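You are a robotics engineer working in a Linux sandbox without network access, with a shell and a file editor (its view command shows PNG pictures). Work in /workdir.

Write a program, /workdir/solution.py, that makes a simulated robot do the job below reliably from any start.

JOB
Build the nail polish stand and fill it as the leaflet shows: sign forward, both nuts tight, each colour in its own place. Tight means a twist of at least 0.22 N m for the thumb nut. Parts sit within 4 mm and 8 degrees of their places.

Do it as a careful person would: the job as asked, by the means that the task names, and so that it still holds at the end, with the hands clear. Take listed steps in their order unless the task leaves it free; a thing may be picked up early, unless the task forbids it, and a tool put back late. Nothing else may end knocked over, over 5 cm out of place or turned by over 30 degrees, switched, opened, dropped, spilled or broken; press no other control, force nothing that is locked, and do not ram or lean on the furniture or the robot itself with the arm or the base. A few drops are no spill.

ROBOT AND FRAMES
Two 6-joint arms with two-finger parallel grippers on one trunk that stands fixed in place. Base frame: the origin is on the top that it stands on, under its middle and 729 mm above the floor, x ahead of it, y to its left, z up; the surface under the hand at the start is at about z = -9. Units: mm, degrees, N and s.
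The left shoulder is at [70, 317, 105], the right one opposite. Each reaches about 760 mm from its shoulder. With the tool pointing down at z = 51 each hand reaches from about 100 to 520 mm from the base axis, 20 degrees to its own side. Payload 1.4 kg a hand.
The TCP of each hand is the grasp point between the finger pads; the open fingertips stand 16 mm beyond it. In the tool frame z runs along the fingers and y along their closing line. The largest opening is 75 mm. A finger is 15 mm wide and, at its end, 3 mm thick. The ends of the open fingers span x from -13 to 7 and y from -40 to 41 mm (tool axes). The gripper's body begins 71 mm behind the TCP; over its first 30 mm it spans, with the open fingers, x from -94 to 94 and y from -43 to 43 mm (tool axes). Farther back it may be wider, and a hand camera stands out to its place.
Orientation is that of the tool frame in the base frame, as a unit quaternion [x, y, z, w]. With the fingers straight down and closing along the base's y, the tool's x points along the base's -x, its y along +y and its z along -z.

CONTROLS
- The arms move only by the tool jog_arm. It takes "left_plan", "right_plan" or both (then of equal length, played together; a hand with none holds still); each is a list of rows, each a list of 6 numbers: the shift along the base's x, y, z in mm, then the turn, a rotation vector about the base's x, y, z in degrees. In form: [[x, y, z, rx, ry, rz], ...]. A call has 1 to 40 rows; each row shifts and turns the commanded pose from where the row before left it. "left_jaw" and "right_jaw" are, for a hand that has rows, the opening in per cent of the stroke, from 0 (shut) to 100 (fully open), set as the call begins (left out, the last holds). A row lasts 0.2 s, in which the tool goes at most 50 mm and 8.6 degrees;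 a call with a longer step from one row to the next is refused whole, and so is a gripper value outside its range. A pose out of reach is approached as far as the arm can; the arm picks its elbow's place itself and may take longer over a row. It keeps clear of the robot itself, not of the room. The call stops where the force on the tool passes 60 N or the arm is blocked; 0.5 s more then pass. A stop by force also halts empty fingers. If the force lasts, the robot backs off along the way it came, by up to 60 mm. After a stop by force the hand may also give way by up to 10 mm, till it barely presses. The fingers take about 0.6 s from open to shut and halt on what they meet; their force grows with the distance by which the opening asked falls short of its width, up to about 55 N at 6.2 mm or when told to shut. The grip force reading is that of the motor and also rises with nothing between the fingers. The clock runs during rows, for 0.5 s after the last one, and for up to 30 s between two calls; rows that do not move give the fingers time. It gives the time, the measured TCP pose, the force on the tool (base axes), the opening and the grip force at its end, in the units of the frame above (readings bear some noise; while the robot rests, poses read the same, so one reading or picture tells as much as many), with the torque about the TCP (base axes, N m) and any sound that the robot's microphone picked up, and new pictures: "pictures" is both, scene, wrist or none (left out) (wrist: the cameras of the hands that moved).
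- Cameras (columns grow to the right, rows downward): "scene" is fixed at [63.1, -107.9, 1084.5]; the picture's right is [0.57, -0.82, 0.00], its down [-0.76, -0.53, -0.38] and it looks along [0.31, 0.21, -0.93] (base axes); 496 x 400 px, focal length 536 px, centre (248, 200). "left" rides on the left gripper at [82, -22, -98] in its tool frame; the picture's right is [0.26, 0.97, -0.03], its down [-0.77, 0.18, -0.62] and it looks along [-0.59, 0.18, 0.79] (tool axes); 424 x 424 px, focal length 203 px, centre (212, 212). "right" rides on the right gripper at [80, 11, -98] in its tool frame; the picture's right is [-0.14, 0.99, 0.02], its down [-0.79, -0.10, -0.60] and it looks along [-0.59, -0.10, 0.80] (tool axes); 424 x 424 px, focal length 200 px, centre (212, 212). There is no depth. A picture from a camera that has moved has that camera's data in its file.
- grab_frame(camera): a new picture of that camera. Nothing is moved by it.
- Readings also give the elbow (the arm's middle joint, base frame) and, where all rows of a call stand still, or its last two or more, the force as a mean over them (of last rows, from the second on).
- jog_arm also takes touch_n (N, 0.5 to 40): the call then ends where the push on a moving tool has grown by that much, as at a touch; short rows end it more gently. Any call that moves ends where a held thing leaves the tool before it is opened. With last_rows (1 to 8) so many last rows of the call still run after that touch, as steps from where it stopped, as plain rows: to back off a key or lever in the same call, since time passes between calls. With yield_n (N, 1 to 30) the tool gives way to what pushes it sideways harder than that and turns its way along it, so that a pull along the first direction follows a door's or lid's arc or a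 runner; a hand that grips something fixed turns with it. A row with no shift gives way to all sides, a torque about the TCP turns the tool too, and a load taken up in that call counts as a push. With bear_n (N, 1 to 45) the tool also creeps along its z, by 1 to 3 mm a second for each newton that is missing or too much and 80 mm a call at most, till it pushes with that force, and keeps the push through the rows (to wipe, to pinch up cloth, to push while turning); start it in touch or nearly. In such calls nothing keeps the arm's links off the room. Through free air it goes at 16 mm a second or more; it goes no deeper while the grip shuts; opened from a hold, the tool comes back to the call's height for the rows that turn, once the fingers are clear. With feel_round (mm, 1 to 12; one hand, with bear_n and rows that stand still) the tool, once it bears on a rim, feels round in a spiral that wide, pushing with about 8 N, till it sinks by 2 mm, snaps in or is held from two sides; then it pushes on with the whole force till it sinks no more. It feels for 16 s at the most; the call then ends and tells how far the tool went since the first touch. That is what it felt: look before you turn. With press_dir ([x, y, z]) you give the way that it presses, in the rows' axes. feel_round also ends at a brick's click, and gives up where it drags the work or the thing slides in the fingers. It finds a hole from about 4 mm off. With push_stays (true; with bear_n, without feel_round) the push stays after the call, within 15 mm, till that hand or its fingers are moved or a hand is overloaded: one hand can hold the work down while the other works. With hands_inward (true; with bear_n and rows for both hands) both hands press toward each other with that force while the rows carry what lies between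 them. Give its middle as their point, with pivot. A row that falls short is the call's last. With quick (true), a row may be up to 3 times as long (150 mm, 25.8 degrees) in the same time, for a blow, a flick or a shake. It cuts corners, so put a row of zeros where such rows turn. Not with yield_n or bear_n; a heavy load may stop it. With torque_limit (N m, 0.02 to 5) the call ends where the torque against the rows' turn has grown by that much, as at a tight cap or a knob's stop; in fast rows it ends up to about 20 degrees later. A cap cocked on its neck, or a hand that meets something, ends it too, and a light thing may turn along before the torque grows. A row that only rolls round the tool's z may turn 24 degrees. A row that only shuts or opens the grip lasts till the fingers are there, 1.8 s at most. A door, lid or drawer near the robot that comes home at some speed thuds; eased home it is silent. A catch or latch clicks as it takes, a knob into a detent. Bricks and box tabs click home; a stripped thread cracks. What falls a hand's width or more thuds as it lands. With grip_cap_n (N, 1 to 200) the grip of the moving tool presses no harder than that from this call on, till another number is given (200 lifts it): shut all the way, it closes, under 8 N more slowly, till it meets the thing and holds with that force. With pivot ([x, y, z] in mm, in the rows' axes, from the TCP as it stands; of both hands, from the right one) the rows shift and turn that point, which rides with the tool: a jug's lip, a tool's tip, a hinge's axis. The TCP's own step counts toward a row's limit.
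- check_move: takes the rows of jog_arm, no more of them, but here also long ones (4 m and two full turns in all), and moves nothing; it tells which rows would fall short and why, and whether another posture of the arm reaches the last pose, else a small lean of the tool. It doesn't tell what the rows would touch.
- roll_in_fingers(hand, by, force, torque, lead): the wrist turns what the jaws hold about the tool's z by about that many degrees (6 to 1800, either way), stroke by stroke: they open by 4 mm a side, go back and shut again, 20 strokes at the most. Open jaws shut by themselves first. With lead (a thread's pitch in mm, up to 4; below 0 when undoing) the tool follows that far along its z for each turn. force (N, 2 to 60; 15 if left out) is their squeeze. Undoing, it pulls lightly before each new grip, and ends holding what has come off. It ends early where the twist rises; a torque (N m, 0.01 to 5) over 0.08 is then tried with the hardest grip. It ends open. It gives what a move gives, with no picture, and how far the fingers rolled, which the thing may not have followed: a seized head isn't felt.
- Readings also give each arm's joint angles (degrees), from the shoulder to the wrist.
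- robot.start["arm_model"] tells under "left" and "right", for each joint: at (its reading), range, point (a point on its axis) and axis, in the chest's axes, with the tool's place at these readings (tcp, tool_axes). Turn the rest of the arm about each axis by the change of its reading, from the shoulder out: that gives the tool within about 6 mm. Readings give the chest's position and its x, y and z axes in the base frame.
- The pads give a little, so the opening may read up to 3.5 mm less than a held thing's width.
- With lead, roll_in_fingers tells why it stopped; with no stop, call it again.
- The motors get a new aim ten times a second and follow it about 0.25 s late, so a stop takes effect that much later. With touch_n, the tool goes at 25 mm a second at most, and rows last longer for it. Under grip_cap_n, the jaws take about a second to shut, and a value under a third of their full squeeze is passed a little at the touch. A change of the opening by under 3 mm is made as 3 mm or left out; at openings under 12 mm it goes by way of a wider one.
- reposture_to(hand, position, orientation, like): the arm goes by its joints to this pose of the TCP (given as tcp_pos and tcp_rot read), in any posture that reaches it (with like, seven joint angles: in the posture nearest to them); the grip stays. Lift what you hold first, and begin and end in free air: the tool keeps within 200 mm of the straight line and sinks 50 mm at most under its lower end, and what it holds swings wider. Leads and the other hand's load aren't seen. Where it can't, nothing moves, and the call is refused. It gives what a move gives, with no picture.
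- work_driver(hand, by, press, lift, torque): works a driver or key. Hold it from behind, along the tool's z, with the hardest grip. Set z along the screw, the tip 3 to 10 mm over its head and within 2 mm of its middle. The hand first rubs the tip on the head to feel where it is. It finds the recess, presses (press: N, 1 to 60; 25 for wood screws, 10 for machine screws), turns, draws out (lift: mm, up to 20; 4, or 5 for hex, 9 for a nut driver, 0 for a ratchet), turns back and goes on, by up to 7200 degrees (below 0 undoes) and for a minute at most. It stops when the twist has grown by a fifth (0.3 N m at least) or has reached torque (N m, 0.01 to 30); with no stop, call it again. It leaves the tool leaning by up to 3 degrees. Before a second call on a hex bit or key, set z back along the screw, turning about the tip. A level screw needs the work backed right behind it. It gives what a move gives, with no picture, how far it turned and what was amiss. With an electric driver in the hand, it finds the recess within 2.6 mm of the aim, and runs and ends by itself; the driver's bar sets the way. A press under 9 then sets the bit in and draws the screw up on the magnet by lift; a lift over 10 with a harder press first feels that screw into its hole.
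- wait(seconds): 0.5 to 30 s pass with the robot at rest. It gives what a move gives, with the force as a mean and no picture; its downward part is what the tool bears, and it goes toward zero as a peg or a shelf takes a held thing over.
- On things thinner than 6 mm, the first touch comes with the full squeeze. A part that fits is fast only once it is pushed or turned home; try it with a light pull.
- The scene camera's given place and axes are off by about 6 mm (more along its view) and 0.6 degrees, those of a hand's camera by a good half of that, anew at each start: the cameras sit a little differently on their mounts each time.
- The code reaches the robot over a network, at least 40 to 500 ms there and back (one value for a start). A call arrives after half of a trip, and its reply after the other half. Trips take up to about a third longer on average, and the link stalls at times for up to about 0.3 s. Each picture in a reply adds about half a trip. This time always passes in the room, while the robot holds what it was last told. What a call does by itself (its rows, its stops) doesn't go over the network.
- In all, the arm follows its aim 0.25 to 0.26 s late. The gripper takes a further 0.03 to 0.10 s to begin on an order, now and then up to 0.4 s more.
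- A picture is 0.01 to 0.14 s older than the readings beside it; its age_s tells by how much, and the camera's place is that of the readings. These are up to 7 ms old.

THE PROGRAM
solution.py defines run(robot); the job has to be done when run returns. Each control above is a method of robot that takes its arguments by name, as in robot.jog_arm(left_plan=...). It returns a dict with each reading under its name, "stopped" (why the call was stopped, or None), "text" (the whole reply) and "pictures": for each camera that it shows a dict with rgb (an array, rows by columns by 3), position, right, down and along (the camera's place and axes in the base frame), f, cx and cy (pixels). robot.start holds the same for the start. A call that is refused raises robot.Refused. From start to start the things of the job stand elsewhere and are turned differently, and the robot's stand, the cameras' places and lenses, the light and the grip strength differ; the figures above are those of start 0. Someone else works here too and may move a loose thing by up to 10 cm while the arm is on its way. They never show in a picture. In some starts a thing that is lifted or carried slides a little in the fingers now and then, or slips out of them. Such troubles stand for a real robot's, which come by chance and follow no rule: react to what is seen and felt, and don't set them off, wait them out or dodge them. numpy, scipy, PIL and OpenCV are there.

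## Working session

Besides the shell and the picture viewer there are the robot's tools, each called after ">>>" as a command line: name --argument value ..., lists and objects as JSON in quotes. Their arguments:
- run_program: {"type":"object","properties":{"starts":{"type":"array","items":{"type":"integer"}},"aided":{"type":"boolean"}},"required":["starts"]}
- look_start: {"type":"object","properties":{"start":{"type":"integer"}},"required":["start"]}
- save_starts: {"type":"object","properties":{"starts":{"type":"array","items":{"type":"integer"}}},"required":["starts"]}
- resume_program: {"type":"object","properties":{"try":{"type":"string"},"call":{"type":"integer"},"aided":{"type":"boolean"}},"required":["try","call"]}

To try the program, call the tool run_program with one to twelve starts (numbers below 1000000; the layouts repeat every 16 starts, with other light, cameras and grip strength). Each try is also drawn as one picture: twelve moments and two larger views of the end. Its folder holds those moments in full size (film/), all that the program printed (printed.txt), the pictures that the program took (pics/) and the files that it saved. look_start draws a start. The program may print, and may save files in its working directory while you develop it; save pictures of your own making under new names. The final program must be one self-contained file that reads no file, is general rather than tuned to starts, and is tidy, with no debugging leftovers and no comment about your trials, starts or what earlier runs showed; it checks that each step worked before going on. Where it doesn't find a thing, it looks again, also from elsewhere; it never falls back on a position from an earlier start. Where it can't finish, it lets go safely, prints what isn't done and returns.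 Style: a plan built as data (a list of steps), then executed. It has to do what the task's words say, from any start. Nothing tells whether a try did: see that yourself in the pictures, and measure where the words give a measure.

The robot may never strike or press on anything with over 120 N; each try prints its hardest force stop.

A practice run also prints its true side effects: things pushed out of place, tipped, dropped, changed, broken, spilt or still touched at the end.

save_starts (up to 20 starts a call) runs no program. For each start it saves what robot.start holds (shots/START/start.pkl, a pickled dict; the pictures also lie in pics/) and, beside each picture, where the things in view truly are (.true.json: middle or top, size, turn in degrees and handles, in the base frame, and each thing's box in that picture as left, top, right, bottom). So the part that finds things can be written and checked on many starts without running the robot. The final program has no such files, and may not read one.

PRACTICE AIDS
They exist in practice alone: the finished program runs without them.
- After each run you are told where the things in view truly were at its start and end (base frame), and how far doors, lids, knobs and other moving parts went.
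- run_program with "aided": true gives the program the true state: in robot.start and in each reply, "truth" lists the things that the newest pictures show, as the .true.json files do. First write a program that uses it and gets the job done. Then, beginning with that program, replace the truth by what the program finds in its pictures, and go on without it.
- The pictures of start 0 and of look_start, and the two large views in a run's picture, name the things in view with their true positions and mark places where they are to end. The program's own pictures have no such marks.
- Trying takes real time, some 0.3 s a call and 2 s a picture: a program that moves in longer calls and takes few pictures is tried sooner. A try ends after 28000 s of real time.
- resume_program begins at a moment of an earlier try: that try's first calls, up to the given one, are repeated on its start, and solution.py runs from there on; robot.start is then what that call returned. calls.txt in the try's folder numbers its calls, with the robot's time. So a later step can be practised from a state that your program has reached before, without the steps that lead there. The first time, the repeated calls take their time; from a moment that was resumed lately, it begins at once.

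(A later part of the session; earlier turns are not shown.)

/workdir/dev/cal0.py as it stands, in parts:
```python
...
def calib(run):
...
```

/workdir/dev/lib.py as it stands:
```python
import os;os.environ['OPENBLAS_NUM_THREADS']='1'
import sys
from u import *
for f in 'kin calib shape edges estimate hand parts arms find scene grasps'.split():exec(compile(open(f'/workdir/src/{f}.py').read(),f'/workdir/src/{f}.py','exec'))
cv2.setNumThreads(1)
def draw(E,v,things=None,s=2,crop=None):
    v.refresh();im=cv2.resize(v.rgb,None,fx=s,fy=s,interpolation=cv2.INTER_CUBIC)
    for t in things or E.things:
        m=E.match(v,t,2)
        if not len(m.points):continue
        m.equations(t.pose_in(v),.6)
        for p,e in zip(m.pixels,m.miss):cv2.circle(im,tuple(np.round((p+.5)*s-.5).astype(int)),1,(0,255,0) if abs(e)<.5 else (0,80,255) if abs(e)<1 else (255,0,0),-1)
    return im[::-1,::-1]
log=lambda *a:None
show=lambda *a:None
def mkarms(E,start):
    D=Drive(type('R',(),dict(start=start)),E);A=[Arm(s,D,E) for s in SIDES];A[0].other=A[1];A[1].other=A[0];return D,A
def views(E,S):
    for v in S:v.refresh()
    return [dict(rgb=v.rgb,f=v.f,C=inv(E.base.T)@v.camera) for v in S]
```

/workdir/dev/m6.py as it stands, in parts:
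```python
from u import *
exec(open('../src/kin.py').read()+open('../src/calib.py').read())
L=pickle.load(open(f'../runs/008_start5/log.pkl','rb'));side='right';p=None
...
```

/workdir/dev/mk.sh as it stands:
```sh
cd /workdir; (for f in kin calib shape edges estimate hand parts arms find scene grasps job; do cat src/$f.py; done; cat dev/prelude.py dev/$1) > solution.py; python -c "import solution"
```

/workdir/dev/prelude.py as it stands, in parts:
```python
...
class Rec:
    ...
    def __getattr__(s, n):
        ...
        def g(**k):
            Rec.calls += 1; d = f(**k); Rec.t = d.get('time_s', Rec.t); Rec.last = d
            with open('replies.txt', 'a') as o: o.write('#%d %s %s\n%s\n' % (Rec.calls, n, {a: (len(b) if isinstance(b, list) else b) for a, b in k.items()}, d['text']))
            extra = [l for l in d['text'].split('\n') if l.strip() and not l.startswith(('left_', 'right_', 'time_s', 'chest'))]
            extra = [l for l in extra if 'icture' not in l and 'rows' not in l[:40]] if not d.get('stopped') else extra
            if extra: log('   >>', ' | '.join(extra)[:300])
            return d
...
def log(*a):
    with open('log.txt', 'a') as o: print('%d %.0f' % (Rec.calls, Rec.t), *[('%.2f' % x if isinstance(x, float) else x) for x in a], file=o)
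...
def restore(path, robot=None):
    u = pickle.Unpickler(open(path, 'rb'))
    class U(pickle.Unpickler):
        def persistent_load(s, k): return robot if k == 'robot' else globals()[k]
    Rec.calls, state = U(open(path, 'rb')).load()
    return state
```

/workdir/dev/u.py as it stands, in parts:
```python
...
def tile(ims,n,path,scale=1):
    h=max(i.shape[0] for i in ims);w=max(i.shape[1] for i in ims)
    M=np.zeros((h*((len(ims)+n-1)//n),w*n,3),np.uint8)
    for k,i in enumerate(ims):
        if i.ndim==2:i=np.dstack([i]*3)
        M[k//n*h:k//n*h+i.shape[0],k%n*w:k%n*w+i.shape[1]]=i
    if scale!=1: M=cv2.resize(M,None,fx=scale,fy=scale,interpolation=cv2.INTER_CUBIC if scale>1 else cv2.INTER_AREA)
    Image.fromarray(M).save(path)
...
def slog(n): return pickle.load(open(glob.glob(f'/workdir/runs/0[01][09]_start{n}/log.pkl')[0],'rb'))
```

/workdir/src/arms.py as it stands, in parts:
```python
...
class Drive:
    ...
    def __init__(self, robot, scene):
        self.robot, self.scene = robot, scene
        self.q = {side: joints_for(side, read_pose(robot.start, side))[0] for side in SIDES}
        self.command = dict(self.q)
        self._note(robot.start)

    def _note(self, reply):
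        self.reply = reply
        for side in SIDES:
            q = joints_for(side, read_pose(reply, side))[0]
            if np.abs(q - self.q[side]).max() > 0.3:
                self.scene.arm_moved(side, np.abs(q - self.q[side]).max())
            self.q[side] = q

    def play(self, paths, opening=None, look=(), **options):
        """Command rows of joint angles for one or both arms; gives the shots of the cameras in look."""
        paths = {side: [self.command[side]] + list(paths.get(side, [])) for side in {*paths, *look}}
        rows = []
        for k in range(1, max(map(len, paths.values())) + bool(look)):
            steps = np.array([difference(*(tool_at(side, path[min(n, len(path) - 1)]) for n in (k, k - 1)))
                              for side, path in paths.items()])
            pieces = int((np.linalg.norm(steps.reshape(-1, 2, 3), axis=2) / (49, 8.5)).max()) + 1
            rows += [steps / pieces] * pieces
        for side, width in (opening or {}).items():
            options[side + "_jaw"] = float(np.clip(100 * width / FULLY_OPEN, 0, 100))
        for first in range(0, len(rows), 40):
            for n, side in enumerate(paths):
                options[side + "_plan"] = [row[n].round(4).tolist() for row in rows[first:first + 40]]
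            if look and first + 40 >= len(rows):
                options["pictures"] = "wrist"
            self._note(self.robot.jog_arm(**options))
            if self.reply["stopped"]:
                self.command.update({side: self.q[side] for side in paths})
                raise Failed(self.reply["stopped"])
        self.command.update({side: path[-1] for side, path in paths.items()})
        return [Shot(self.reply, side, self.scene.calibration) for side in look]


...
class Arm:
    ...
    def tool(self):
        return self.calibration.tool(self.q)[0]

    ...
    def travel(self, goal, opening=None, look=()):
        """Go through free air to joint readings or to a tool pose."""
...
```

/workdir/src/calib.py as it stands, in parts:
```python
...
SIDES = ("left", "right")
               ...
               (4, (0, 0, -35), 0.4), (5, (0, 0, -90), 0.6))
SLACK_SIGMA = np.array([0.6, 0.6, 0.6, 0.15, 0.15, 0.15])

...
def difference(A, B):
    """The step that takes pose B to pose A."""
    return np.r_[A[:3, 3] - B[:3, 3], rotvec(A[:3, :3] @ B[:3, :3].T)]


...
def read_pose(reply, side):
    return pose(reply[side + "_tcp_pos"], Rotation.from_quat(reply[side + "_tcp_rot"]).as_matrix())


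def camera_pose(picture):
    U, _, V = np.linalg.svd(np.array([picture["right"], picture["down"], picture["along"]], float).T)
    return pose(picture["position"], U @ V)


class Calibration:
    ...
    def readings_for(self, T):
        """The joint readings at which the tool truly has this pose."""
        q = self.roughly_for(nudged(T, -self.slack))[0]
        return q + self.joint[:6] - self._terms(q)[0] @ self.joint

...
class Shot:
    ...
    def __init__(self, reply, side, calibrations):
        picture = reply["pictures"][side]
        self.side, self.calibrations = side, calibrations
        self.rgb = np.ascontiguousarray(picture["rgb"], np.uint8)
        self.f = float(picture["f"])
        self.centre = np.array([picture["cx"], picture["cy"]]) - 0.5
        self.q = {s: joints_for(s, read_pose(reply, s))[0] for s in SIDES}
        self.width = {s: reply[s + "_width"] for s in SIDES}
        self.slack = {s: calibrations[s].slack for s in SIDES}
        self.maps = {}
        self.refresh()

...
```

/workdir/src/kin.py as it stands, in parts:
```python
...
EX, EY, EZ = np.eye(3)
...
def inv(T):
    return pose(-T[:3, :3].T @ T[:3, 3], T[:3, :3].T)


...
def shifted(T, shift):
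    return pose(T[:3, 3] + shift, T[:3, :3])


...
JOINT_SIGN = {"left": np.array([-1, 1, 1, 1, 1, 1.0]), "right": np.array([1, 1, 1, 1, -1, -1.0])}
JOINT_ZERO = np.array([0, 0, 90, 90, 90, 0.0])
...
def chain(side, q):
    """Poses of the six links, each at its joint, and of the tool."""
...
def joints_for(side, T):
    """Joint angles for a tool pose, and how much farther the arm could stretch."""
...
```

>>> run_program --starts '[101]' --aided true

```text
start 101: the program ran to its end; ended at 226 s after 117 calls; force stops 0; side effects: none; picture: runs/011_start101/film.png
truly, at the start (base frame, mm): stepped side middle [440.0, 62.0, 87.0], turned -12.0 degrees; stepped side middle [520.0, 51.0, 87.0], turned -12.0 degrees; polish shelf middle [229.0, -306.0, 21.0], turned 83.0 degrees; polish shelf middle [304.0, -344.0, 21.0], turned 70.0 degrees; polish shelf middle [375.0, -345.0, 21.0], turned 72.0 degrees; header sign middle [453.0, -346.0, 36.0], turned 70.0 degrees; display polish bottle middle [528.0, 168.0, 40.0], turned -57.0 degrees; display polish bottle middle [309.0, 432.0, 40.0], turned -167.0 degrees; display polish bottle middle [349.0, 300.0, 40.0], turned 128.0 degrees; display polish bottle middle [512.0, 208.0, 40.0], turned 175.0 degrees; display polish bottle middle [469.0, 182.0, 40.0], turned -152.0 degrees; display polish bottle middle [289.0, 321.0, 40.0], turned 119.0 degrees; display polish bottle middle [453.0, 396.0, 40.0], turned 30.0 degrees; display polish bottle middle [444.0, 282.0, 40.0], turned -119.0 degrees; display polish bottle middle [527.0, 295.0, 40.0], turned 13.0 degrees; display polish bottle middle [417.0, 324.0, 40.0], turned -42.0 degrees
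truly, at the end (base frame, mm): stepped side middle [307.0, 5.0, 103.0], turned -102.0 degrees; stepped side middle [353.0, 45.0, 24.0], turned -41.0 degrees; polish shelf middle [229.0, -306.0, 21.0], turned 83.0 degrees; polish shelf middle [304.0, -344.0, 21.0], turned 70.0 degrees; polish shelf middle [375.0, -345.0, 21.0], turned 72.0 degrees; header sign middle [453.0, -346.0, 36.0], turned 70.0 degrees; display polish bottle middle [528.0, 168.0, 40.0], turned -57.0 degrees; display polish bottle middle [309.0, 432.0, 40.0], turned -167.0 degrees; display polish bottle middle [349.0, 300.0, 40.0], turned 128.0 degrees; display polish bottle middle [512.0, 208.0, 40.0], turned 175.0 degrees; display polish bottle middle [469.0, 182.0, 40.0], turned -152.0 degrees; display polish bottle middle [289.0, 321.0, 40.0], turned 119.0 degrees; display polish bottle middle [453.0, 396.0, 40.0], turned 30.0 degrees; display polish bottle middle [444.0, 282.0, 40.0], turned -119.0 degrees; display polish bottle middle [527.0, 295.0, 40.0], turned 13.0 degrees; display polish bottle middle [417.0, 324.0, 40.0], turned -42.0 degrees
Traceback (most recent call last):
  File "solution.py", line 1815, in run
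    log('STEP',name,seat);w.place(name,seat);checkpoint(w)
                          ~~~~~~~^^^^^^^^^^^
  File "solution.py", line 1758, in place
    self.take(thing, hop)
    ~~~~~~~~~^^^^^^^^^^^^
  File "solution.py", line 1665, in take
    raise Failed("the %s is not where it was" % thing.name)
<run_path>.Failed: the side is not where it was
```

```bash
cd /workdir/runs/011_start101 && grep -v -e settle -e asked -e found log.txt | cut -c1-200; head -22 replies.txt
```

```text
1 2    >> left joints allow a turn about the tool's z of: [120.0, -120.0] | right joints allow a turn about the tool's z of: [120.0, -120.0]
2 6    >> left joints allow a turn about the tool's z of: [170.0, -80.0] | right joints allow a turn about the tool's z of: [160.0, -110.0]
3 8    >> left joints allow a turn about the tool's z of: [210.0, -30.0] | right joints allow a turn about the tool's z of: [180.0, -60.0]
4 12    >> left joints allow a turn about the tool's z of: [80.0, -20.0] | right joints allow a turn about the tool's z of: [240.0, -10.0]
5 17    >> left joints allow a turn about the tool's z of: [100.0, -140.0] | right joints allow a turn about the tool's z of: [70.0, -180.0]
6 20    >> left joints allow a turn about the tool's z of: [40.0, -210.0] | right joints allow a turn about the tool's z of: [20.0, -220.0]
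7 24    >> left joints allow a turn about the tool's z of: [50.0, -190.0] | right joints allow a turn about the tool's z of: [120.0, -120.0]
8 27    >> left joints allow a turn about the tool's z of: [120.0, -120.0] | right joints allow a turn about the tool's z of: [210.0, -30.0]
9 30    >> left joints allow a turn about the tool's z of: [190.0, -60.0] | right joints allow a turn about the tool's z of: [110.0, -150.0]
10 33    >> left joints allow a turn about the tool's z of: [220.0, -20.0] | right joints allow a turn about the tool's z of: [50.0, -190.0]
11 38    >> left joints allow a turn about the tool's z of: [130.0, -120.0] | right joints allow a turn about the tool's z of: [140.0, -100.0]
12 41    >> left joints allow a turn about the tool's z of: [170.0, -70.0] | right joints allow a turn about the tool's z of: [210.0, -40.0]
13 45    >> left joints allow a turn about the tool's z of: [20.0, -220.0] | right joints allow a turn about the tool's z of: [120.0, -130.0]
13 45 CHECKPOINT cpu 13
13 45 STEP side (0, -100, 0)
13 45 hops [('right', np.float64(3.2), array([22.,  0., 50.]), array([ 0.64,  0.  , -0.77]), array([   0., -100.,    0.]))]
13 45 travel right [ 38.96  40.96 -35.26 -39.35  26.13  30.91] 2
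14 61    >> right joints allow a turn about the tool's z of: [150.0, -80.0]
14 61 track side [-0.46  0.05  0.37  0.16  0.33  0.13] ['si191/221', 'ba98/101']
15 64    >> right joints allow a turn about the tool's z of: [150.0, -90.0]
15 64 track side [-0.61 -0.27  0.15 -0.2   0.12 -0.05] ['si161/198', 'ba69/76']
16 65    >> right joints allow a turn about the tool's z of: [150.0, -90.0]
16 65 gripped 5.00 51.10 [ 0.01 -0.57 -1.43  0.46  0.18 -0.32]
17 67    >> right joints allow a turn about the tool's z of: [150.0, -90.0]
17 67 track side [-2.08 -0.32 -0.67  0.1  -0.84 -0.47] ['si89/114', 'ba25/63']
17 67 CHECKPOINT cpu 14
17 67 travel right [ 56.15  17.89   3.82 -38.   -33.61 -63.73] 3
18 73    >> right joints allow a turn about the tool's z of: [50.0, -190.0]
18 73 travel left [ -8.05  15.27   3.42 -21.97 -46.16 -33.08] 2
19 77    >> left joints allow a turn about the tool's z of: [80.0, -160.0]
20 77    >> left joints allow a turn about the tool's z of: [80.0, -160.0] | right joints allow a turn about the tool's z of: [50.0, -190.0]
20 77 track side [ 0.78 -0.14  0.93 -0.02  0.86  0.27] ['si156/199', 'ba447/470']
20 77 miss [-0.66 -0.38 24.23 -0.7  -0.89 20.57]
21 79    >> right joints allow a turn about the tool's z of: [50.0, -190.0]
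22 80    >> left joints allow a turn about the tool's z of: [80.0, -160.0] | right joints allow a turn about the tool's z of: [50.0, -190.0]
22 80 track side [-0.06 -0.07  0.02  0.02 -0.04  0.02] ['si160/203', 'ba410/444']
22 80 miss [ 0.23  0.04 18.13  0.23 -0.61 18.24]
23 80    >> right joints allow a turn about the tool's z of: [50.0, -190.0]
24 81    >> right joints allow a turn about the tool's z of: [50.0, -190.0]
25 82    >> right joints allow a turn about the tool's z of: [50.0, -190.0]
26 83    >> right joints allow a turn about the tool's z of: [50.0, -190.0]
27 84    >> right joints allow a turn about the tool's z of: [50.0, -190.0]
28 84    >> right joints allow a turn about the tool's z of: [50.0, -190.0]
29 85    >> right joints allow a turn about the tool's z of: [50.0, -190.0]
30 86    >> right joints allow a turn about the tool's z of: [50.0, -190.0]
30 86 aligned [-1.03  0.   16.5  -1.04  0.36 16.87]
31 88    >> right joints allow a turn about the tool's z of: [50.0, -190.0]
31 88 down [ 0.08  1.5  15.17  0.07  1.89 15.09]
32 91    >> right joints allow a turn about the tool's z of: [50.0, -190.0]
32 91 circled 2 [-0.02  4.23 14.95 -0.02  4.98 16.  ]
33 94    >> right joints allow a turn about the tool's z of: [50.0, -190.0]
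33 94 circled 3.50 [ 0.5   4.08 15.28  0.5   4.48 15.98]
34 98    >> right joints allow a turn about the tool's z of: [50.0, -190.0]
34 98 circled 5 [ 2.36  2.71 15.03  2.36  3.1  16.33]
35 101    >> right joints allow a turn about the tool's z of: [50.0, -190.0]
35 101 circled 7 [ 2.74  2.63 15.07  2.74  1.97 16.18]
36 102    >> left joints allow a turn about the tool's z of: [80.0, -160.0] | right joints allow a turn about the tool's z of: [50.0, -190.0]
36 102 track side [-0.1  -0.02 -0.61  0.09  0.23 -0.2 ] ['si177/205', 'ba386/417']
36 102 miss [ 2.76  2.57 16.28  2.76  1.95 16.88]
37 103    >> right joints allow a turn about the tool's z of: [50.0, -190.0]
38 104    >> right joints allow a turn about the tool's z of: [50.0, -190.0]
39 105    >> right joints allow a turn about the tool's z of: [50.0, -190.0]
40 105    >> right joints allow a turn about the tool's z of: [50.0, -190.0]
41 106    >> left joints allow a turn about the tool's z of: [80.0, -160.0] | right joints allow a turn about the tool's z of: [50.0, -190.0]
41 106 track side [ 0.05  0.04 -0.16  0.01 -0.14  0.11] ['si170/205', 'ba390/445']
41 106 miss [-0.67 -0.11 17.23 -0.67 -0.32 18.24]
42 107    >> right joints allow a turn about the tool's z of: [50.0, -190.0]
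43 108    >> right joints allow a turn about the tool's z of: [50.0, -190.0]
44 109    >> right joints allow a turn about the tool's z of: [50.0, -190.0]
45 110    >> right joints allow a turn about the tool's z of: [50.0, -190.0]
46 110    >> right joints allow a turn about the tool's z of: [50.0, -190.0]
47 111    >> right joints allow a turn about the tool's z of: [50.0, -190.0]
48 112    >> right joints allow a turn about the tool's z of: [50.0, -190.0]
49 113    >> right joints allow a turn about the tool's z of: [50.0, -190.0]
49 113 aligned [ 0.64  1.29 17.63  0.64  1.49 18.34]
50 115    >> right joints allow a turn about the tool's z of: [50.0, -190.0]
50 115 down [ 0.81  0.98 15.34  0.81  0.58 16.06]
51 118    >> right joints allow a turn about the tool's z of: [50.0, -190.0]
51 118 circled 2 [ 1.45  2.64 15.55  1.45  2.25 16.54]
52 121    >> right joints allow a turn about the tool's z of: [50.0, -190.0]
52 121 circled 3.50 [ 1.25  3.31 15.57  1.25  3.54 16.19]
53 124    >> right joints allow a turn about the tool's z of: [50.0, -190.0]
53 124 circled 5 [ 3.28  2.55 15.61  3.28  2.95 16.52]
54 128    >> right joints allow a turn about the tool's z of: [50.0, -190.0]
54 128 circled 7 [ 3.77  0.29 13.95  3.75 -0.31 16.33]
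55 128    >> left joints allow a turn about the tool's z of: [80.0, -160.0] | right joints allow a turn about the tool's z of: [50.0, -190.0]
55 128 track side [-0.24 -0.12  0.05 -0.05  0.01 -0.18] ['si150/180', 'ba401/448']
55 128 miss [ 4.19 -0.05 14.67  4.17  0.18 17.02]
56 130    >> right joints allow a turn about the tool's z of: [50.0, -190.0]
57 131    >> right joints allow a turn about the tool's z of: [50.0, -190.0]
58 131    >> left joints allow a turn about the tool's z of: [80.0, -160.0] | right joints allow a turn about the tool's z of: [50.0, -190.0]
58 131 track side [0.09 0.05 0.   0.05 0.07 0.06] ['si164/203', 'ba380/447']
58 131 miss [ 0.08  0.31 17.74  0.08  0.19 17.49]
59 132    >> right joints allow a turn about the tool's z of: [50.0, -190.0]
60 133    >> right joints allow a turn about the tool's z of: [50.0, -190.0]
61 134    >> right joints allow a turn about the tool's z of: [50.0, -190.0]
62 135    >> right joints allow a turn about the tool's z of: [50.0, -190.0]
63 136    >> right joints allow a turn about the tool's z of: [50.0, -190.0]
64 136    >> right joints allow a turn about the tool's z of: [50.0, -190.0]
65 137    >> right joints allow a turn about the tool's z of: [50.0, -190.0]
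66 138    >> right joints allow a turn about the tool's z of: [50.0, -190.0]
66 138 aligned [ 1.02 -1.16 16.86  1.02 -0.6  17.04]
67 140    >> right joints allow a turn about the tool's z of: [50.0, -190.0]
67 140 down [ 1.48  1.75 16.4   1.47  2.11 17.43]
68 143    >> right joints allow a turn about the tool's z of: [50.0, -190.0]
68 143 circled 2 [ 0.48  3.21 16.04  0.48  3.24 16.99]
69 146    >> right joints allow a turn about the tool's z of: [50.0, -190.0]
69 146 circled 3.50 [ 1.99  3.62 15.8   1.99  3.74 16.98]
70 149    >> right joints allow a turn about the tool's z of: [50.0, -190.0]
70 149 circled 5 [ 2.22  2.94 15.63  2.22  2.54 16.79]
71 153    >> right joints allow a turn about the tool's z of: [50.0, -190.0]
71 153 circled 7 [ 2.85  0.71 15.39  2.83  0.44 17.3 ]
72 153    >> left joints allow a turn about the tool's z of: [80.0, -160.0] | right joints allow a turn about the tool's z of: [50.0, -190.0]
72 153 track side [ 0.18 -0.09 -0.03  0.08  0.32  0.05] ['si157/198', 'ba395/436']
72 153 miss [ 2.79  0.74 15.7   2.78  0.15 16.72]
73 154    >> right joints allow a turn about the tool's z of: [50.0, -190.0]
74 155    >> right joints allow a turn about the tool's z of: [50.0, -190.0]
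75 156    >> right joints allow a turn about the tool's z of: [50.0, -190.0]
76 157    >> right joints allow a turn about the tool's z of: [50.0, -190.0]
77 158    >> right joints allow a turn about the tool's z of: [50.0, -190.0]
78 158    >> right joints allow a turn about the tool's z of: [50.0, -190.0]
79 159    >> left joints allow a turn about the tool's z of: [80.0, -160.0] | right joints allow a turn about the tool's z of: [50.0, -190.0]
79 159 track side [ 0.03  0.03  0.05 -0.08 -0.05  0.07] ['si164/205', 'ba393/444']
79 159 miss [ 0.54  0.01 17.9   0.53  0.64 18.89]
80 160    >> right joints allow a turn about the tool's z of: [50.0, -190.0]
81 161    >> right joints allow a turn about the tool's z of: [50.0, -190.0]
82 162    >> right joints allow a turn about the tool's z of: [50.0, -190.0]
83 163    >> right joints allow a turn about the tool's z of: [50.0, -190.0]
84 163    >> right joints allow a turn about the tool's z of: [50.0, -190.0]
84 163 aligned [ 0.02  0.17 16.56  0.02  0.   17.11]
85 165    >> right joints allow a turn about the tool's z of: [50.0, -190.0]
85 165 down [ 1.35 -0.82 10.04  1.35 -0.8  10.81]
86 166    >> left joints allow a turn about the tool's z of: [80.0, -160.0] | right joints allow a turn about the tool's z of: [50.0, -190.0]
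86 166 track side [ 0.41  0.38 -1.18 -0.14  0.39  0.41] ['si96/132', 'ba419/451']
86 166 miss [-0.2   0.43 10.97 -0.2  -0.16 10.54]
87 169    >> right joints allow a turn about the tool's z of: [50.0, -190.0]
87 169 home [-0.73  0.64  0.71 -0.73  0.41  0.55] allow a turn about the tool's z of: [50.0, -190.0]
chest position: [-0.0, -0.1, 104.9]
chest axes: [[1.0, 0.0, 0.0], [0.0, 1.0, 0.0], [0.0, 0.0, 1.0]]
88 171    >> right joints allow a turn about the tool's z of: [50.0, -190.0]
88 171 pressed [-0.23  0.41  0.04 -0.23  0.45  0.16]  turn about the tool's z of: [50.0, -190.0]
chest position: [-0.0, -0.1, 104.9]
chest axes: [[1.0, 0.0, 0.0001], [0.0, 1.0, 0.0], [-0.0001, 0.0, 1.0]]
89 172    >> right joints allow a turn about the tool's z of: [50.0, -190.0]
90 173    >> left joints allow a turn about the tool's z of: [80.0, -160.0] | right joints allow a turn about the tool's z of: [50.0, -190.0]
90 173 track side [-0.11 -0.21  0.67  0.32  0.02 -0.39] ['si94/135', 'ba437/473']
90 173 miss [ 0.17  0.05 -0.03  0.17  0.09  0.13]
91 174    >> right joints allow a turn about the tool's z of: [50.0, -190.0]
92 175    >> right joints allow a turn about the tool's z of: [50.0, -190.0]
93 178    >> right joints allow a turn about the tool's z of: [50.0, -190.0]
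93 178 track side [ 1.14 -0.28  0.28  0.02 -0.2   0.21] ['si150/194', 'ba105/106']
93 178 released True [ 1.14 -0.28  0.28  0.02 -0.2   0.21]
93 178 CHECKPOINT cpu 16
93 178 STEP side (0, 100, 0)
93 178 hops [('right', np.float64(3.3), array([22.,  0., 50.]), array([ 0.77,  0.  , -0.64]), array([-25.11,  11.07,  -0.  ])), ('left', np.float64(3.3), array([22.,  0., 50.]), array([ 0.64,  0.  , -
93 178 travel right [ 30.69  52.91 -52.11 -40.31  36.4   34.28] 3
94 184    >> right joints allow a turn about the tool's z of: [20.0, -80.0]
94 184 track side [-1.    0.08  0.38  0.14  0.34  0.11] ['si143/175', 'ba51/81']
95 185    >> right joints allow a turn about the tool's z of: [20.0, -80.0]
96 188    >> right joints allow a turn about the tool's z of: [150.0, -80.0]
96 188 track side [-1.89 -1.75  0.22 -0.53  0.12 -0.04] ['si99/125', 'ba36/58']
97 189    >> right joints allow a turn about the tool's z of: [150.0, -80.0]
98 190    >> right joints allow a turn about the tool's z of: [150.0, -80.0]
99 190    >> right joints allow a turn about the tool's z of: [150.0, -80.0]
100 191    >> right joints allow a turn about the tool's z of: [150.0, -80.0]
101 192    >> right joints allow a turn about the tool's z of: [150.0, -80.0]
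102 193    >> right joints allow a turn about the tool's z of: [150.0, -80.0]
102 193 gripped 5.00 51.10 [ 0.36  1.61  3.35  1.1  -0.77 -0.03]
103 195    >> right joints allow a turn about the tool's z of: [150.0, -80.0]
103 195 track side [-0.08 -0.22  2.    0.01 -0.18 -0.66] ['si92/106', 'ba71/95']
103 195 CHECKPOINT cpu 18
104 199    >> left joints allow a turn about the tool's z of: [130.0, -130.0]
104 199 travel right [ 62.45  21.14   6.87 -74.47 -18.42 -20.12] 3
105 206    >> right joints allow a turn about the tool's z of: [100.0, -140.0]
105 206 track side [-0.4  -0.36  0.35  0.26 -0.17 -0.49] ['si80/109', 'ba123/157', 'si44/55']
106 207    >> right joints allow a turn about the tool's z of: [90.0, -140.0]
107 208    >> right joints allow a turn about the tool's z of: [90.0, -140.0]
108 209    >> right joints allow a turn about the tool's z of: [90.0, -140.0]
109 210    >> right joints allow a turn about the tool's z of: [90.0, -140.0]
110 211    >> right joints allow a turn about the tool's z of: [90.0, -140.0]
111 211    >> right joints allow a turn about the tool's z of: [90.0, -140.0]
112 213    >> right joints allow a turn about the tool's z of: [100.0, -140.0]
112 213 set down [ 0.95  2.77  1.14  0.69 -0.33 -0.19]
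113 214    >> right joints allow a turn about the tool's z of: [100.0, -140.0]
114 215    >> right joints allow a turn about the tool's z of: [100.0, -140.0]
115 217    >> right joints allow a turn about the tool's z of: [90.0, -140.0]
115 217 LOST side [-0.76 -1.13  0.24 -0.08 -0.07 -0.52] [ 73.52 233.43]
115 217 released False [0. 0. 0. 0. 0. 0.]
116 222    >> right joints allow a turn about the tool's z of: [130.0, -130.0]
116 222 travel left [-46.02   3.7   10.46 -20.43  42.4   80.66] 3
117 226    >> left joints allow a turn about the tool's z of: [210.0, -30.0]
117 226 LOST side [-0.74 -1.58 -0.19 -0.16 -0.19  0.37] [ 52.75 216.05]
117 226 Traceback (most recent call last):
  File "solution.py", line 1815, in run
    log('STEP',name,seat);w.place(name,seat);checkpoint(w)
                          ~~~~~~~^^^^^^^^^^^
  File "solution.py", line 1758, in place
    self.take(thing, hop)
    ~~~~~~~~~^^^^^^^^^^^^
  File "solution.py", line 1665, in take
    raise Failed("the %s is not where it was" % thing.name)
<run_path>.Failed: the side is not where it was

#1 jog_arm {'right_plan': 8, 'left_plan': 8}
time_s: 2.2
left_tcp_pos: [395.6, 295.3, 221.6]
left_tcp_rot: [0.0, 0.975, -0.006, 0.224]
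left_force: [0.8, -0.7, 0.0]
left_torque: [0.03, 0.0, 0.04]
left_width: 74.9
left_finger_force: 0.0
left_joint angles: [0.5, 3.0, 0.0, 80.2, 70.8, 89.5, 0.6]
left_elbow: [93.8, 300.1, 369.0]
right_tcp_pos: [396.5, -295.1, 223.5]
right_tcp_rot: [-0.001, 0.976, 0.008, 0.218]
right_force: [1.3, -0.2, 0.6]
right_torque: [-0.01, -0.02, -0.03]
right_width: 74.9
right_finger_force: 0.1
right_joint angles: [0.4, 4.1, 0.0, 78.5, 72.3, 89.3, 0.5]
right_elbow: [99.1, -300.0, 367.8]
left joints allow a turn about the tool's z of: [120.0, -120.0]
right joints allow a turn about the tool's z of: [120.0, -120.0]
chest position: [-0.0, -0.1, 104.9]
chest axes: [[1.0, 0.0, 0.0], [0.0, 1.0, 0.0], [0.0, 0.0, 1.0]]
```

```bash
cd /workdir && sed -i "s/l.startswith(('left_', 'right_', 'time_s', 'chest'))/l.startswith(('left_', 'right_', 'time_s', 'chest', 'left joints', 'right joints'))/" dev/prelude.py; cd runs/011_start101 && grep -e settle -e asked log.txt | awk '($1>=21 && $1<=30)||($1>=41&&$1<=49)||($1>=96&&$1<=101)' | sed 's/  */ /g'; grep -c . replies.txt; grep -v -e ^left -e ^right -e ^chest -e ^time -e '^#' replies.txt | sort | uniq -c | sort -rn | head -5
```

```text
21 79 settle [ 0.18 0.1 -0.05 0.11 -0.22 0.02 -0.04 -0.01 -0.04] [ 0.31 -0.79 0.16 -0.37 -0.71 -0.19]
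22 80 settle [ 0.23 -0.01 0.41 0.09 -0.64 0.46 -0.06 -0. -0.08] [ 0.33 -0.77 0.18 -0.39 -0.71 -0.22]
23 80 asked [-0. -0. 0.24 -0.39 0.14 0.27] got [ 0.16 0.01 0.2 -0.43 -0.01 0.03]
23 80 settle [-0.12 1.23 0.07 -0.16 1.05 0.2 -0.01 -0.04 -0.02] [ 0.17 -0.78 0.23 -0.35 0.31 0.41]
24 81 asked [-0. -0. 0.11 -0. -0.18 0.17] got [ 0.06 0.06 0.14 -0.1 -0.33 0.32]
24 81 settle [ 0.14 -0.29 -0.36 0.21 0.04 0.03 -0.15 -0.09 0.04] [ 0.11 -0.85 0.19 -0.25 -0.41 0.25]
25 82 asked [-0. -0.07 -0. 0.07 0.04 -0.18] got [-0.03 -0.13 0.09 0.36 0.26 -0.11]
25 82 settle [-1.54 -1.37 -0.22 -1.49 -1.12 -0.17 -0.16 0.02 0.03] [ 0.13 -0.79 0.11 0. 0.24 -0.21]
26 83 asked [-0. -0. -0. -0.38 -0.17 -0.07] got [-0.04 0.04 -0.04 -0.54 -0.15 -0.26]
26 83 settle [ 0.81 1.19 -0.19 0.71 0.76 0.19 -0. -0.12 -0.05] [ 0.18 -0.83 0.15 -0.37 -0.65 -0.02]
27 84 asked [-0. -0. -0. 0.2 0.07 0.21] got [-0.01 -0.14 0.24 -0.03 0.11 0.34]
27 84 settle [-0.23 -0.33 -0.27 -0.17 -0.07 -0.01 -0.07 -0.07 0.03] [ 0.18 -0.68 -0.09 0.4 0.18 0.23]
28 84 asked [-0. -0. -0. -0. -0.04 -0.17] got [ 0.05 -0.07 0.09 -0.08 -0.14 -0.02]
28 84 settle [-0.11 -0.43 -0.27 -0.06 -0.19 0.13 -0.07 -0.11 0.03] [ 0.13 -0.61 -0.18 0.48 -0.6 -0.31]
29 85 asked [-0. -0. -0. -0. -0. -0.18] got [-0.03 0.08 -0.09 0.15 -0.06 -0.13]
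29 85 settle [ 0.14 -0.56 -0.32 0.11 -0.66 0.09 -0.09 -0.11 -0.01] [ 0.16 -0.69 -0.09 0.33 -0.53 -0.36]
30 86 asked [-0. -0. -0. -0.09 0.13 -0. ] got [ 0.05 -0.04 0.03 -0.07 0.33 0.06]
41 106 settle [-0.68 0.04 0.05 -0.73 -0.17 0.46 -0.13 -0.1 -0.03] [ 0.03 -0.9 0.41 -0.5 -0.49 -0.15]
42 107 asked [-0. -0. 0.18 -0.36 -0.12 0.15] got [0. 0. 0. 0. 0. 0.]
42 107 settle [-0.68 0.04 0.05 -0.73 -0.17 0.46 -0.13 -0.1 -0.03] [ 0.03 -0.9 0.59 -0.86 -0.61 0.38]
43 108 asked [-0. -0. 0.18 -0.36 -0.12 0.15] got [-0.02 -0.01 0.22 -0.22 0. 0.02]
43 108 settle [-0.67 -0.17 -0.31 -0.72 -0.38 0.1 -0.13 -0.1 -0.03] [ 0.05 -0.89 0.56 -0.99 -0.73 0.51]
44 109 asked [-0. -0. -0. -0.18 -0.09 0.14] got [ 0.01 -0.06 0.27 -0.65 -0.2 0.16]
44 109 settle [ 0.69 0.52 -0.59 0.68 0.5 0.14 -0.08 -0.21 -0. ] [ 0.04 -0.83 0.3 -0.52 -0.63 0.49]
45 110 asked [-0. -0.11 -0. 0.2 0.09 -0. ] got [-0.01 -0.28 0.44 -0.03 0.05 0.08]
45 110 settle [-0.53 -1.28 -0.73 -0.51 -1.14 -0.08 -0.12 -0.18 0.02] [ 0.05 -0.66 -0.15 0.34 0.21 0.41]
46 110 asked [-0.31 -0.21 -0. -0.26 0.68 0.07] got [-0.27 -0.06 0.06 -0.24 0.16 0.21]
46 110 settle [ 0.86 -1.7 -0.65 0.85 -1.72 -0.06 -0.07 -0.17 -0. ] [-0.37 -0.81 -0.21 -0.31 0.74 0.27]
47 111 asked [-0. -0.18 -0. -0.09 0.45 -0.15] got [-0.12 -0.09 -0.11 0.02 0.79 -0.19]
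47 111 settle [-0.35 0.29 -0.15 -0.36 0.22 -0.18 0.13 -0.02 -0.01] [-0.25 -0.9 -0.1 -0.42 0.4 -0.08]
48 112 asked [-0. -0. -0. -0.03 -0.11 0.09] got [ 0. -0.17 0.09 -0.14 -0.02 0.19]
48 112 settle [-0.22 0.1 0.11 -0.16 0.38 0.17 0.14 -0.05 0.04] [-0.26 -0.73 -0.19 -0.31 -0.49 0.2 ]
49 113 asked [-0. -0. 0.09 -0.06 -0.1 -0.1 ] got [ 0. -0.04 0.01 -0.31 -0.11 -0.01]
96 188 settle [-0.6 -0.46 -5.12 -0.1 0.18 0.07] [ 0.08 -0.58 -0.48 0.32 -0.13 -0.39]
97 189 asked [-0. -1.31 -0. 0.17 -0.04 -0.19] got [-0.04 -0.67 -0.13 0.94 -0.17 -0.1 ]
97 189 settle [-1.8 -2.13 -2.9 -0.15 0.22 0. ] [ 0.13 -1.48 -0.35 0.2 -0.32 -0.54]
98 190 asked [-0. -0.57 -0. -0.68 0.29 -0.11] got [ 0.15 -0.47 -0.2 -0.67 0.27 -0.34]
98 190 settle [-0.58 1.47 0.09 0.13 -0.01 0.03] [-0.02 -1.58 -0.15 -0.45 0.51 -0.31]
99 190 asked [-0. -0.08 -0. 0.23 -0.58 -0. ] got [-0.13 -0.17 -0.28 0.65 -0.64 -0.07]
99 190 settle [ 0.59 -1.27 0.72 -0.03 -0.03 -0.14] [ 0.11 -1.49 0.13 -0.23 -0.24 -0.24]
100 191 asked [-0. -0. 0.56 -0.76 0.51 -0. ] got [-0. -0.45 0.8 -1.57 0.48 0.03]
100 191 settle [ 2.03 0.99 1.91 0.26 -0.29 -0.04] [ 0.11 -1.03 -0.11 -0.05 0.61 -0.27]
101 192 asked [-0. -0. 0.8 -0.21 0.07 -0. ] got [ 0.08 -0.28 0.81 -0.57 0.31 -0.05]
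2512
```

```bash
cd /workdir && cat > dev/ov.py <<'E'
import sys,glob,cv2,numpy as np
from u import tile
d=glob.glob('/workdir/runs/%s*'%sys.argv[1])[0];ims=[]
for n in sys.argv[3:]:
    im=cv2.imread(d+'/ov/%04d.jpg'%int(n))[...,::-1];ims+=[im[:,k:k+848] for k in range(0,im.shape[1],848)]
tile(ims,2 if len(ims)<=4 else 3,'/workdir/v/a.png',float(sys.argv[2]))
E
cd dev; python ov.py 011 0.75 80 2>/dev/null; python ov.py 011 0.75 79 105 115
```

```text
(no output)
```

View /workdir/v/a.png

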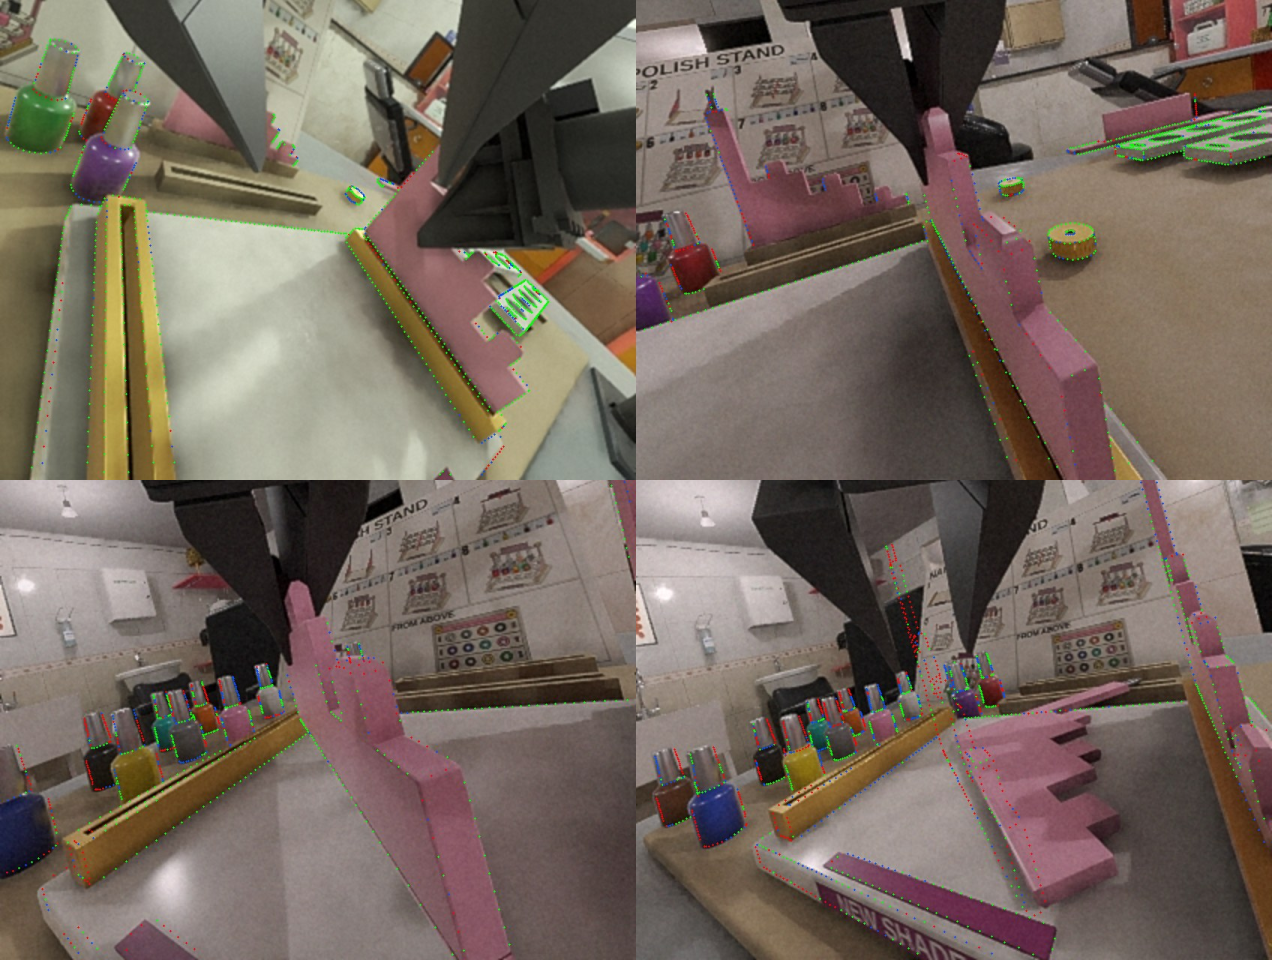

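```bash
cd /workdir/dev && cat > q1.py <<'E'
from lib import *
L=slog(101);d=L[5]
print({k:v for k,v in d.items() if k.startswith('right') and 'allow' not in k});print({k:v for k,v in d['pictures']['right'].items() if k!='rgb'})
import re,ast
def replies(run):
    out=[]
    for blk in open(glob.glob(f'/workdir/runs/{run}*/replies.txt')[0]).read().split('\n#'):
        d={}
        for l in blk.split('\n')[1:]:
            if ': ' in l:
                k,v=l.split(': ',1)
                try:d[k]=ast.literal_eval(v)
                except Exception:pass
        out.append(d)
    return out
R=replies('011');s='right';E1=[];E2=[];E3=[]
for d in R:
    qj=(np.delete(d[s+'_joint angles'],2)-JOINT_ZERO)*JOINT_SIGN[s];q=joints_for(s,read_pose(d,s))[0];F=chain(s,qj)
    E1.append(q-qj);E2.append(difference(read_pose(d,s),F[-1]));E3.append(np.array(d[s+'_elbow'])-F[2][:3,3])
for e in(E1,E2,E3):print(np.mean(e,0),np.std(e,0).round(3).tolist())
for k in list(range(20,31))+list(range(40,50)):d=R[k];print(k+1,d[s+'_joint angles'],d[s+'_elbow'],d[s+'_tcp_pos'],d[s+'_force'])
E
python q1.py
```

```text
{'right_tcp_pos': [332.9, -383.4, 227.1], 'right_tcp_rot': [0.471, 0.838, -0.131, 0.244], 'right_force': [0.1, -0.5, 0.5], 'right_torque': [0.05, -0.01, 0.05], 'right_width': 74.9, 'right_finger_force': 0.1, 'right_joint angles': [-9.4, -7.5, 0.0, 89.6, 75.2, 113.3, 44.5], 'right_elbow': [46.0, -297.9, 366.9]}
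{'position': array([ 279.9, -267.1,  264.9]), 'right': array([0.94, 0.27, 0.19]), 'down': array([-0.08, -0.36,  0.93]), 'along': array([ 0.32, -0.89, -0.32]), 'f': 194.7, 'cx': 212.0, 'cy': 212.0, 'age_s': 0.044}
[-0.    0.   -0.01  0.02  0.   -0.01] [0.04, 0.06, 0.089, 0.095, 0.058, 0.062]
[-0.02 -0.02  0.03 -0.    0.   -0.01] [0.208, 0.249, 0.284, 0.059, 0.059, 0.055]
[-0.04 -0.01  0.05] [0.334, 0.338, 0.343]
21 [56.7, 17.8, 0.0, 95.3, 50.5, 124.7, 63.8] [114.9, -215.8, 356.0] [329.9, -2.6, 86.1] [0.1, -0.2, 0.6]
22 [56.7, 17.8, 0.0, 95.3, 50.5, 124.7, 63.8] [114.9, -215.8, 356.0] [330.0, -2.7, 86.3] [2.4, 1.9, -0.1]
23 [56.8, 17.7, 0.0, 95.6, 49.9, 124.6, 63.6] [114.9, -215.8, 356.0] [329.6, -1.3, 85.6] [1.6, 3.9, 1.3]
24 [56.9, 17.7, 0.0, 95.8, 49.8, 125.0, 63.3] [114.9, -215.8, 356.0] [329.8, -2.1, 84.9] [1.4, 2.8, 0.3]
25 [56.8, 17.7, 0.0, 95.8, 50.2, 124.8, 63.5] [115.0, -216.1, 357.1] [328.4, -3.2, 84.7] [0.5, 0.7, -0.7]
26 [56.8, 17.6, 0.0, 95.9, 49.6, 125.0, 63.8] [115.0, -216.1, 357.1] [330.3, -1.5, 85.3] [-0.5, -0.9, -0.9]
27 [56.8, 17.6, 0.0, 95.9, 49.7, 124.8, 63.5] [115.0, -216.1, 357.1] [329.5, -2.4, 84.9] [0.3, 1.3, -0.1]
28 [56.9, 17.6, 0.0, 95.9, 49.8, 124.9, 63.5] [113.9, -215.9, 357.1] [329.5, -2.5, 85.1] [2.8, 2.6, -0.2]
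29 [56.8, 17.6, 0.0, 95.9, 49.8, 125.0, 63.5] [114.8, -216.1, 357.2] [329.7, -2.8, 85.0] [0.7, 2.1, 1.2]
30 [56.9, 17.6, 0.0, 95.9, 49.8, 124.6, 63.6] [114.8, -216.1, 357.2] [328.8, -1.9, 84.8] [-0.5, -2.6, -0.3]
31 [56.7, 17.7, 0.0, 96.3, 48.9, 124.4, 63.3] [114.8, -216.1, 357.2] [330.3, -0.9, 83.2] [0.0, 0.1, 4.0]
41 [57.0, 17.5, 0.0, 96.1, 49.7, 125.1, 63.6] [114.0, -217.0, 357.1] [329.1, -2.2, 85.1] [1.7, 1.9, 0.7]
42 [57.0, 17.5, 0.0, 96.1, 49.7, 125.1, 63.6] [114.0, -217.0, 357.1] [329.1, -2.2, 85.1] [0.0, 1.6, 0.2]
43 [57.0, 17.6, 0.0, 96.3, 49.4, 125.1, 63.6] [114.2, -215.9, 357.1] [329.1, -2.4, 84.2] [0.5, 1.4, 0.3]
44 [57.0, 17.5, 0.0, 96.5, 49.0, 125.4, 63.6] [114.0, -217.1, 357.1] [330.2, -1.7, 84.0] [0.8, 2.0, 1.2]
45 [57.0, 17.2, 0.0, 96.9, 48.9, 125.3, 63.5] [112.9, -218.1, 357.1] [329.1, -3.3, 83.5] [0.4, 1.6, -1.3]
46 [56.7, 17.3, 0.0, 96.9, 48.8, 125.1, 63.4] [113.9, -218.0, 356.9] [330.5, -3.9, 83.6] [0.4, 1.1, -1.0]
47 [56.6, 17.1, 0.0, 96.9, 48.6, 124.4, 63.4] [113.9, -218.9, 356.9] [329.7, -2.5, 83.9] [0.3, 0.8, 0.2]
48 [56.6, 17.0, 0.0, 96.9, 48.5, 124.4, 63.3] [113.0, -218.8, 357.9] [329.8, -2.5, 84.7] [-0.3, 1.4, -0.9]
49 [56.6, 16.9, 0.0, 96.9, 48.2, 124.5, 63.3] [113.0, -218.8, 357.9] [330.7, -1.7, 85.3] [2.0, 2.7, 0.1]
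50 [56.6, 17.1, 0.0, 97.2, 48.0, 124.6, 63.5] [113.9, -219.2, 356.8] [330.7, -2.4, 83.0] [-0.4, -0.6, 1.8]
```

```bash
cd /workdir && python - <<'E'
p=open('src/calib.py').read()
p=p.replace('''def camera_pose(picture):''','''def read_joints(reply, side):
    """The joint angles that best agree with their own readings and with the tool's."""
    q = (np.delete(reply[side + "_joint angles"], 2) - JOINT_ZERO) * JOINT_SIGN[side]
    T = chain(side, q)[-1]
    J = np.array([difference(chain(side, q + turn)[-1], T) for turn in np.eye(6)]).T * READING_WEIGHTS[:, None]
    return q + np.linalg.solve(J.T @ J + np.eye(6), J.T @ (difference(read_pose(reply, side), T) * READING_WEIGHTS))


def camera_pose(picture):''')
p=p.replace("SLACK_SIGMA = ","READING_WEIGHTS = np.array([0.25, 0.25, 0.25, 0.7, 0.7, 0.7])\nSLACK_SIGMA = ",1)
p=p.replace("self.q = {s: joints_for(s, read_pose(reply, s))[0] for s in SIDES}","self.q = {s: read_joints(reply, s) for s in SIDES}")
open('src/calib.py','w').write(p)
p=open('src/arms.py').read()
p=p.replace("joints_for(side, read_pose(robot.start, side))[0]","read_joints(robot.start, side)").replace("q = joints_for(side, read_pose(reply, side))[0]","q = read_joints(reply, side)")
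open('src/arms.py','w').write(p)
E
cat > dev/e2.py <<'E'
def run(robot):
    w,thing,hop=restore('/workdir/runs/011_start101/ck/17.pkl',Rec(robot));a=hop.arm;D=w.drive
    T=shifted(hop.goal,EZ*34)@inv(thing.T);a.travel(T);q0=a.calibration.readings_for(T)
    up=a.calibration.readings_for(shifted(T,EZ*6))-q0;log('up',up)
    v=np.sign(up)*np.maximum(np.abs(up),[.9,2,2,2,1.8,1.8])
    def rep(tag):log(tag,difference(a.tool,T),D.command[a.side]-a.q)
    for tag,prof in(('fast',[1,1,0]),('med',[1,1,.6,.3,.1,0]),('slow',[1,1,.6,.45,.3,.25,.2,.15,.1,.05,0]),('degauss',[(-1)**k*x for k,x in enumerate(np.linspace(.6,0,13))]),('degauss2',np.repeat([(-1)**k*x for k,x in enumerate(np.linspace(.5,0,9))],2))):
        for k in range(7):
            off=np.random.default_rng(k).normal(0,.1,6)
            D.play({a.side:[q0+off+v*x for x in prof]});log(tag,difference(a.tool,a.calibration.tool(q0+off)[0]),D.command[a.side]-a.q)
    for j in (0,3,4):
        o=[]
        for s in [1]*14+[-1]*22:
            c=D.command[a.side].copy();c[j]+=s*(.05 if j==0 else .12);D.play({a.side:[c]});o.append((c[j]-q0[j],a.q[j]-q0[j]))
        log(j,np.array(o).T)
E
sh dev/mk.sh e2.py
```

```text
(no output)
```

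>>> resume_program --try "011_start101" --call 17

```text
start 101: the program ran to its end; ended at 251 s after 144 calls; force stops 0; side effects: ps side0 is still touched; picture: runs/012_start101/film.png
truly, at the start (base frame, mm): stepped side middle [440.0, 62.0, 87.0], turned -12.0 degrees; stepped side middle [520.0, 51.0, 87.0], turned -12.0 degrees; polish shelf middle [229.0, -306.0, 21.0], turned 83.0 degrees; polish shelf middle [304.0, -344.0, 21.0], turned 70.0 degrees; polish shelf middle [375.0, -345.0, 21.0], turned 72.0 degrees; header sign middle [453.0, -346.0, 36.0], turned 70.0 degrees; display polish bottle middle [528.0, 168.0, 40.0], turned -57.0 degrees; display polish bottle middle [309.0, 432.0, 40.0], turned -167.0 degrees; display polish bottle middle [349.0, 300.0, 40.0], turned 128.0 degrees; display polish bottle middle [512.0, 208.0, 40.0], turned 175.0 degrees; display polish bottle middle [469.0, 182.0, 40.0], turned -152.0 degrees; display polish bottle middle [289.0, 321.0, 40.0], turned 119.0 degrees; display polish bottle middle [453.0, 396.0, 40.0], turned 30.0 degrees; display polish bottle middle [444.0, 282.0, 40.0], turned -119.0 degrees; display polish bottle middle [527.0, 295.0, 40.0], turned 13.0 degrees; display polish bottle middle [417.0, 324.0, 40.0], turned -42.0 degrees
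truly, at the end (base frame, mm): stepped side middle [310.0, 8.0, 136.0], turned -102.0 degrees; stepped side middle [520.0, 51.0, 87.0], turned -12.0 degrees; polish shelf middle [229.0, -306.0, 21.0], turned 83.0 degrees; polish shelf middle [304.0, -344.0, 21.0], turned 70.0 degrees; polish shelf middle [375.0, -345.0, 21.0], turned 72.0 degrees; header sign middle [453.0, -346.0, 36.0], turned 70.0 degrees; display polish bottle middle [528.0, 168.0, 40.0], turned -57.0 degrees; display polish bottle middle [309.0, 432.0, 40.0], turned -167.0 degrees; display polish bottle middle [349.0, 300.0, 40.0], turned 128.0 degrees; display polish bottle middle [512.0, 208.0, 40.0], turned 175.0 degrees; display polish bottle middle [469.0, 182.0, 40.0], turned -152.0 degrees; display polish bottle middle [289.0, 321.0, 40.0], turned 119.0 degrees; display polish bottle middle [453.0, 396.0, 40.0], turned 30.0 degrees; display polish bottle middle [444.0, 282.0, 40.0], turned -119.0 degrees; display polish bottle middle [527.0, 295.0, 40.0], turned 13.0 degrees; display polish bottle middle [417.0, 324.0, 40.0], turned -42.0 degrees
```

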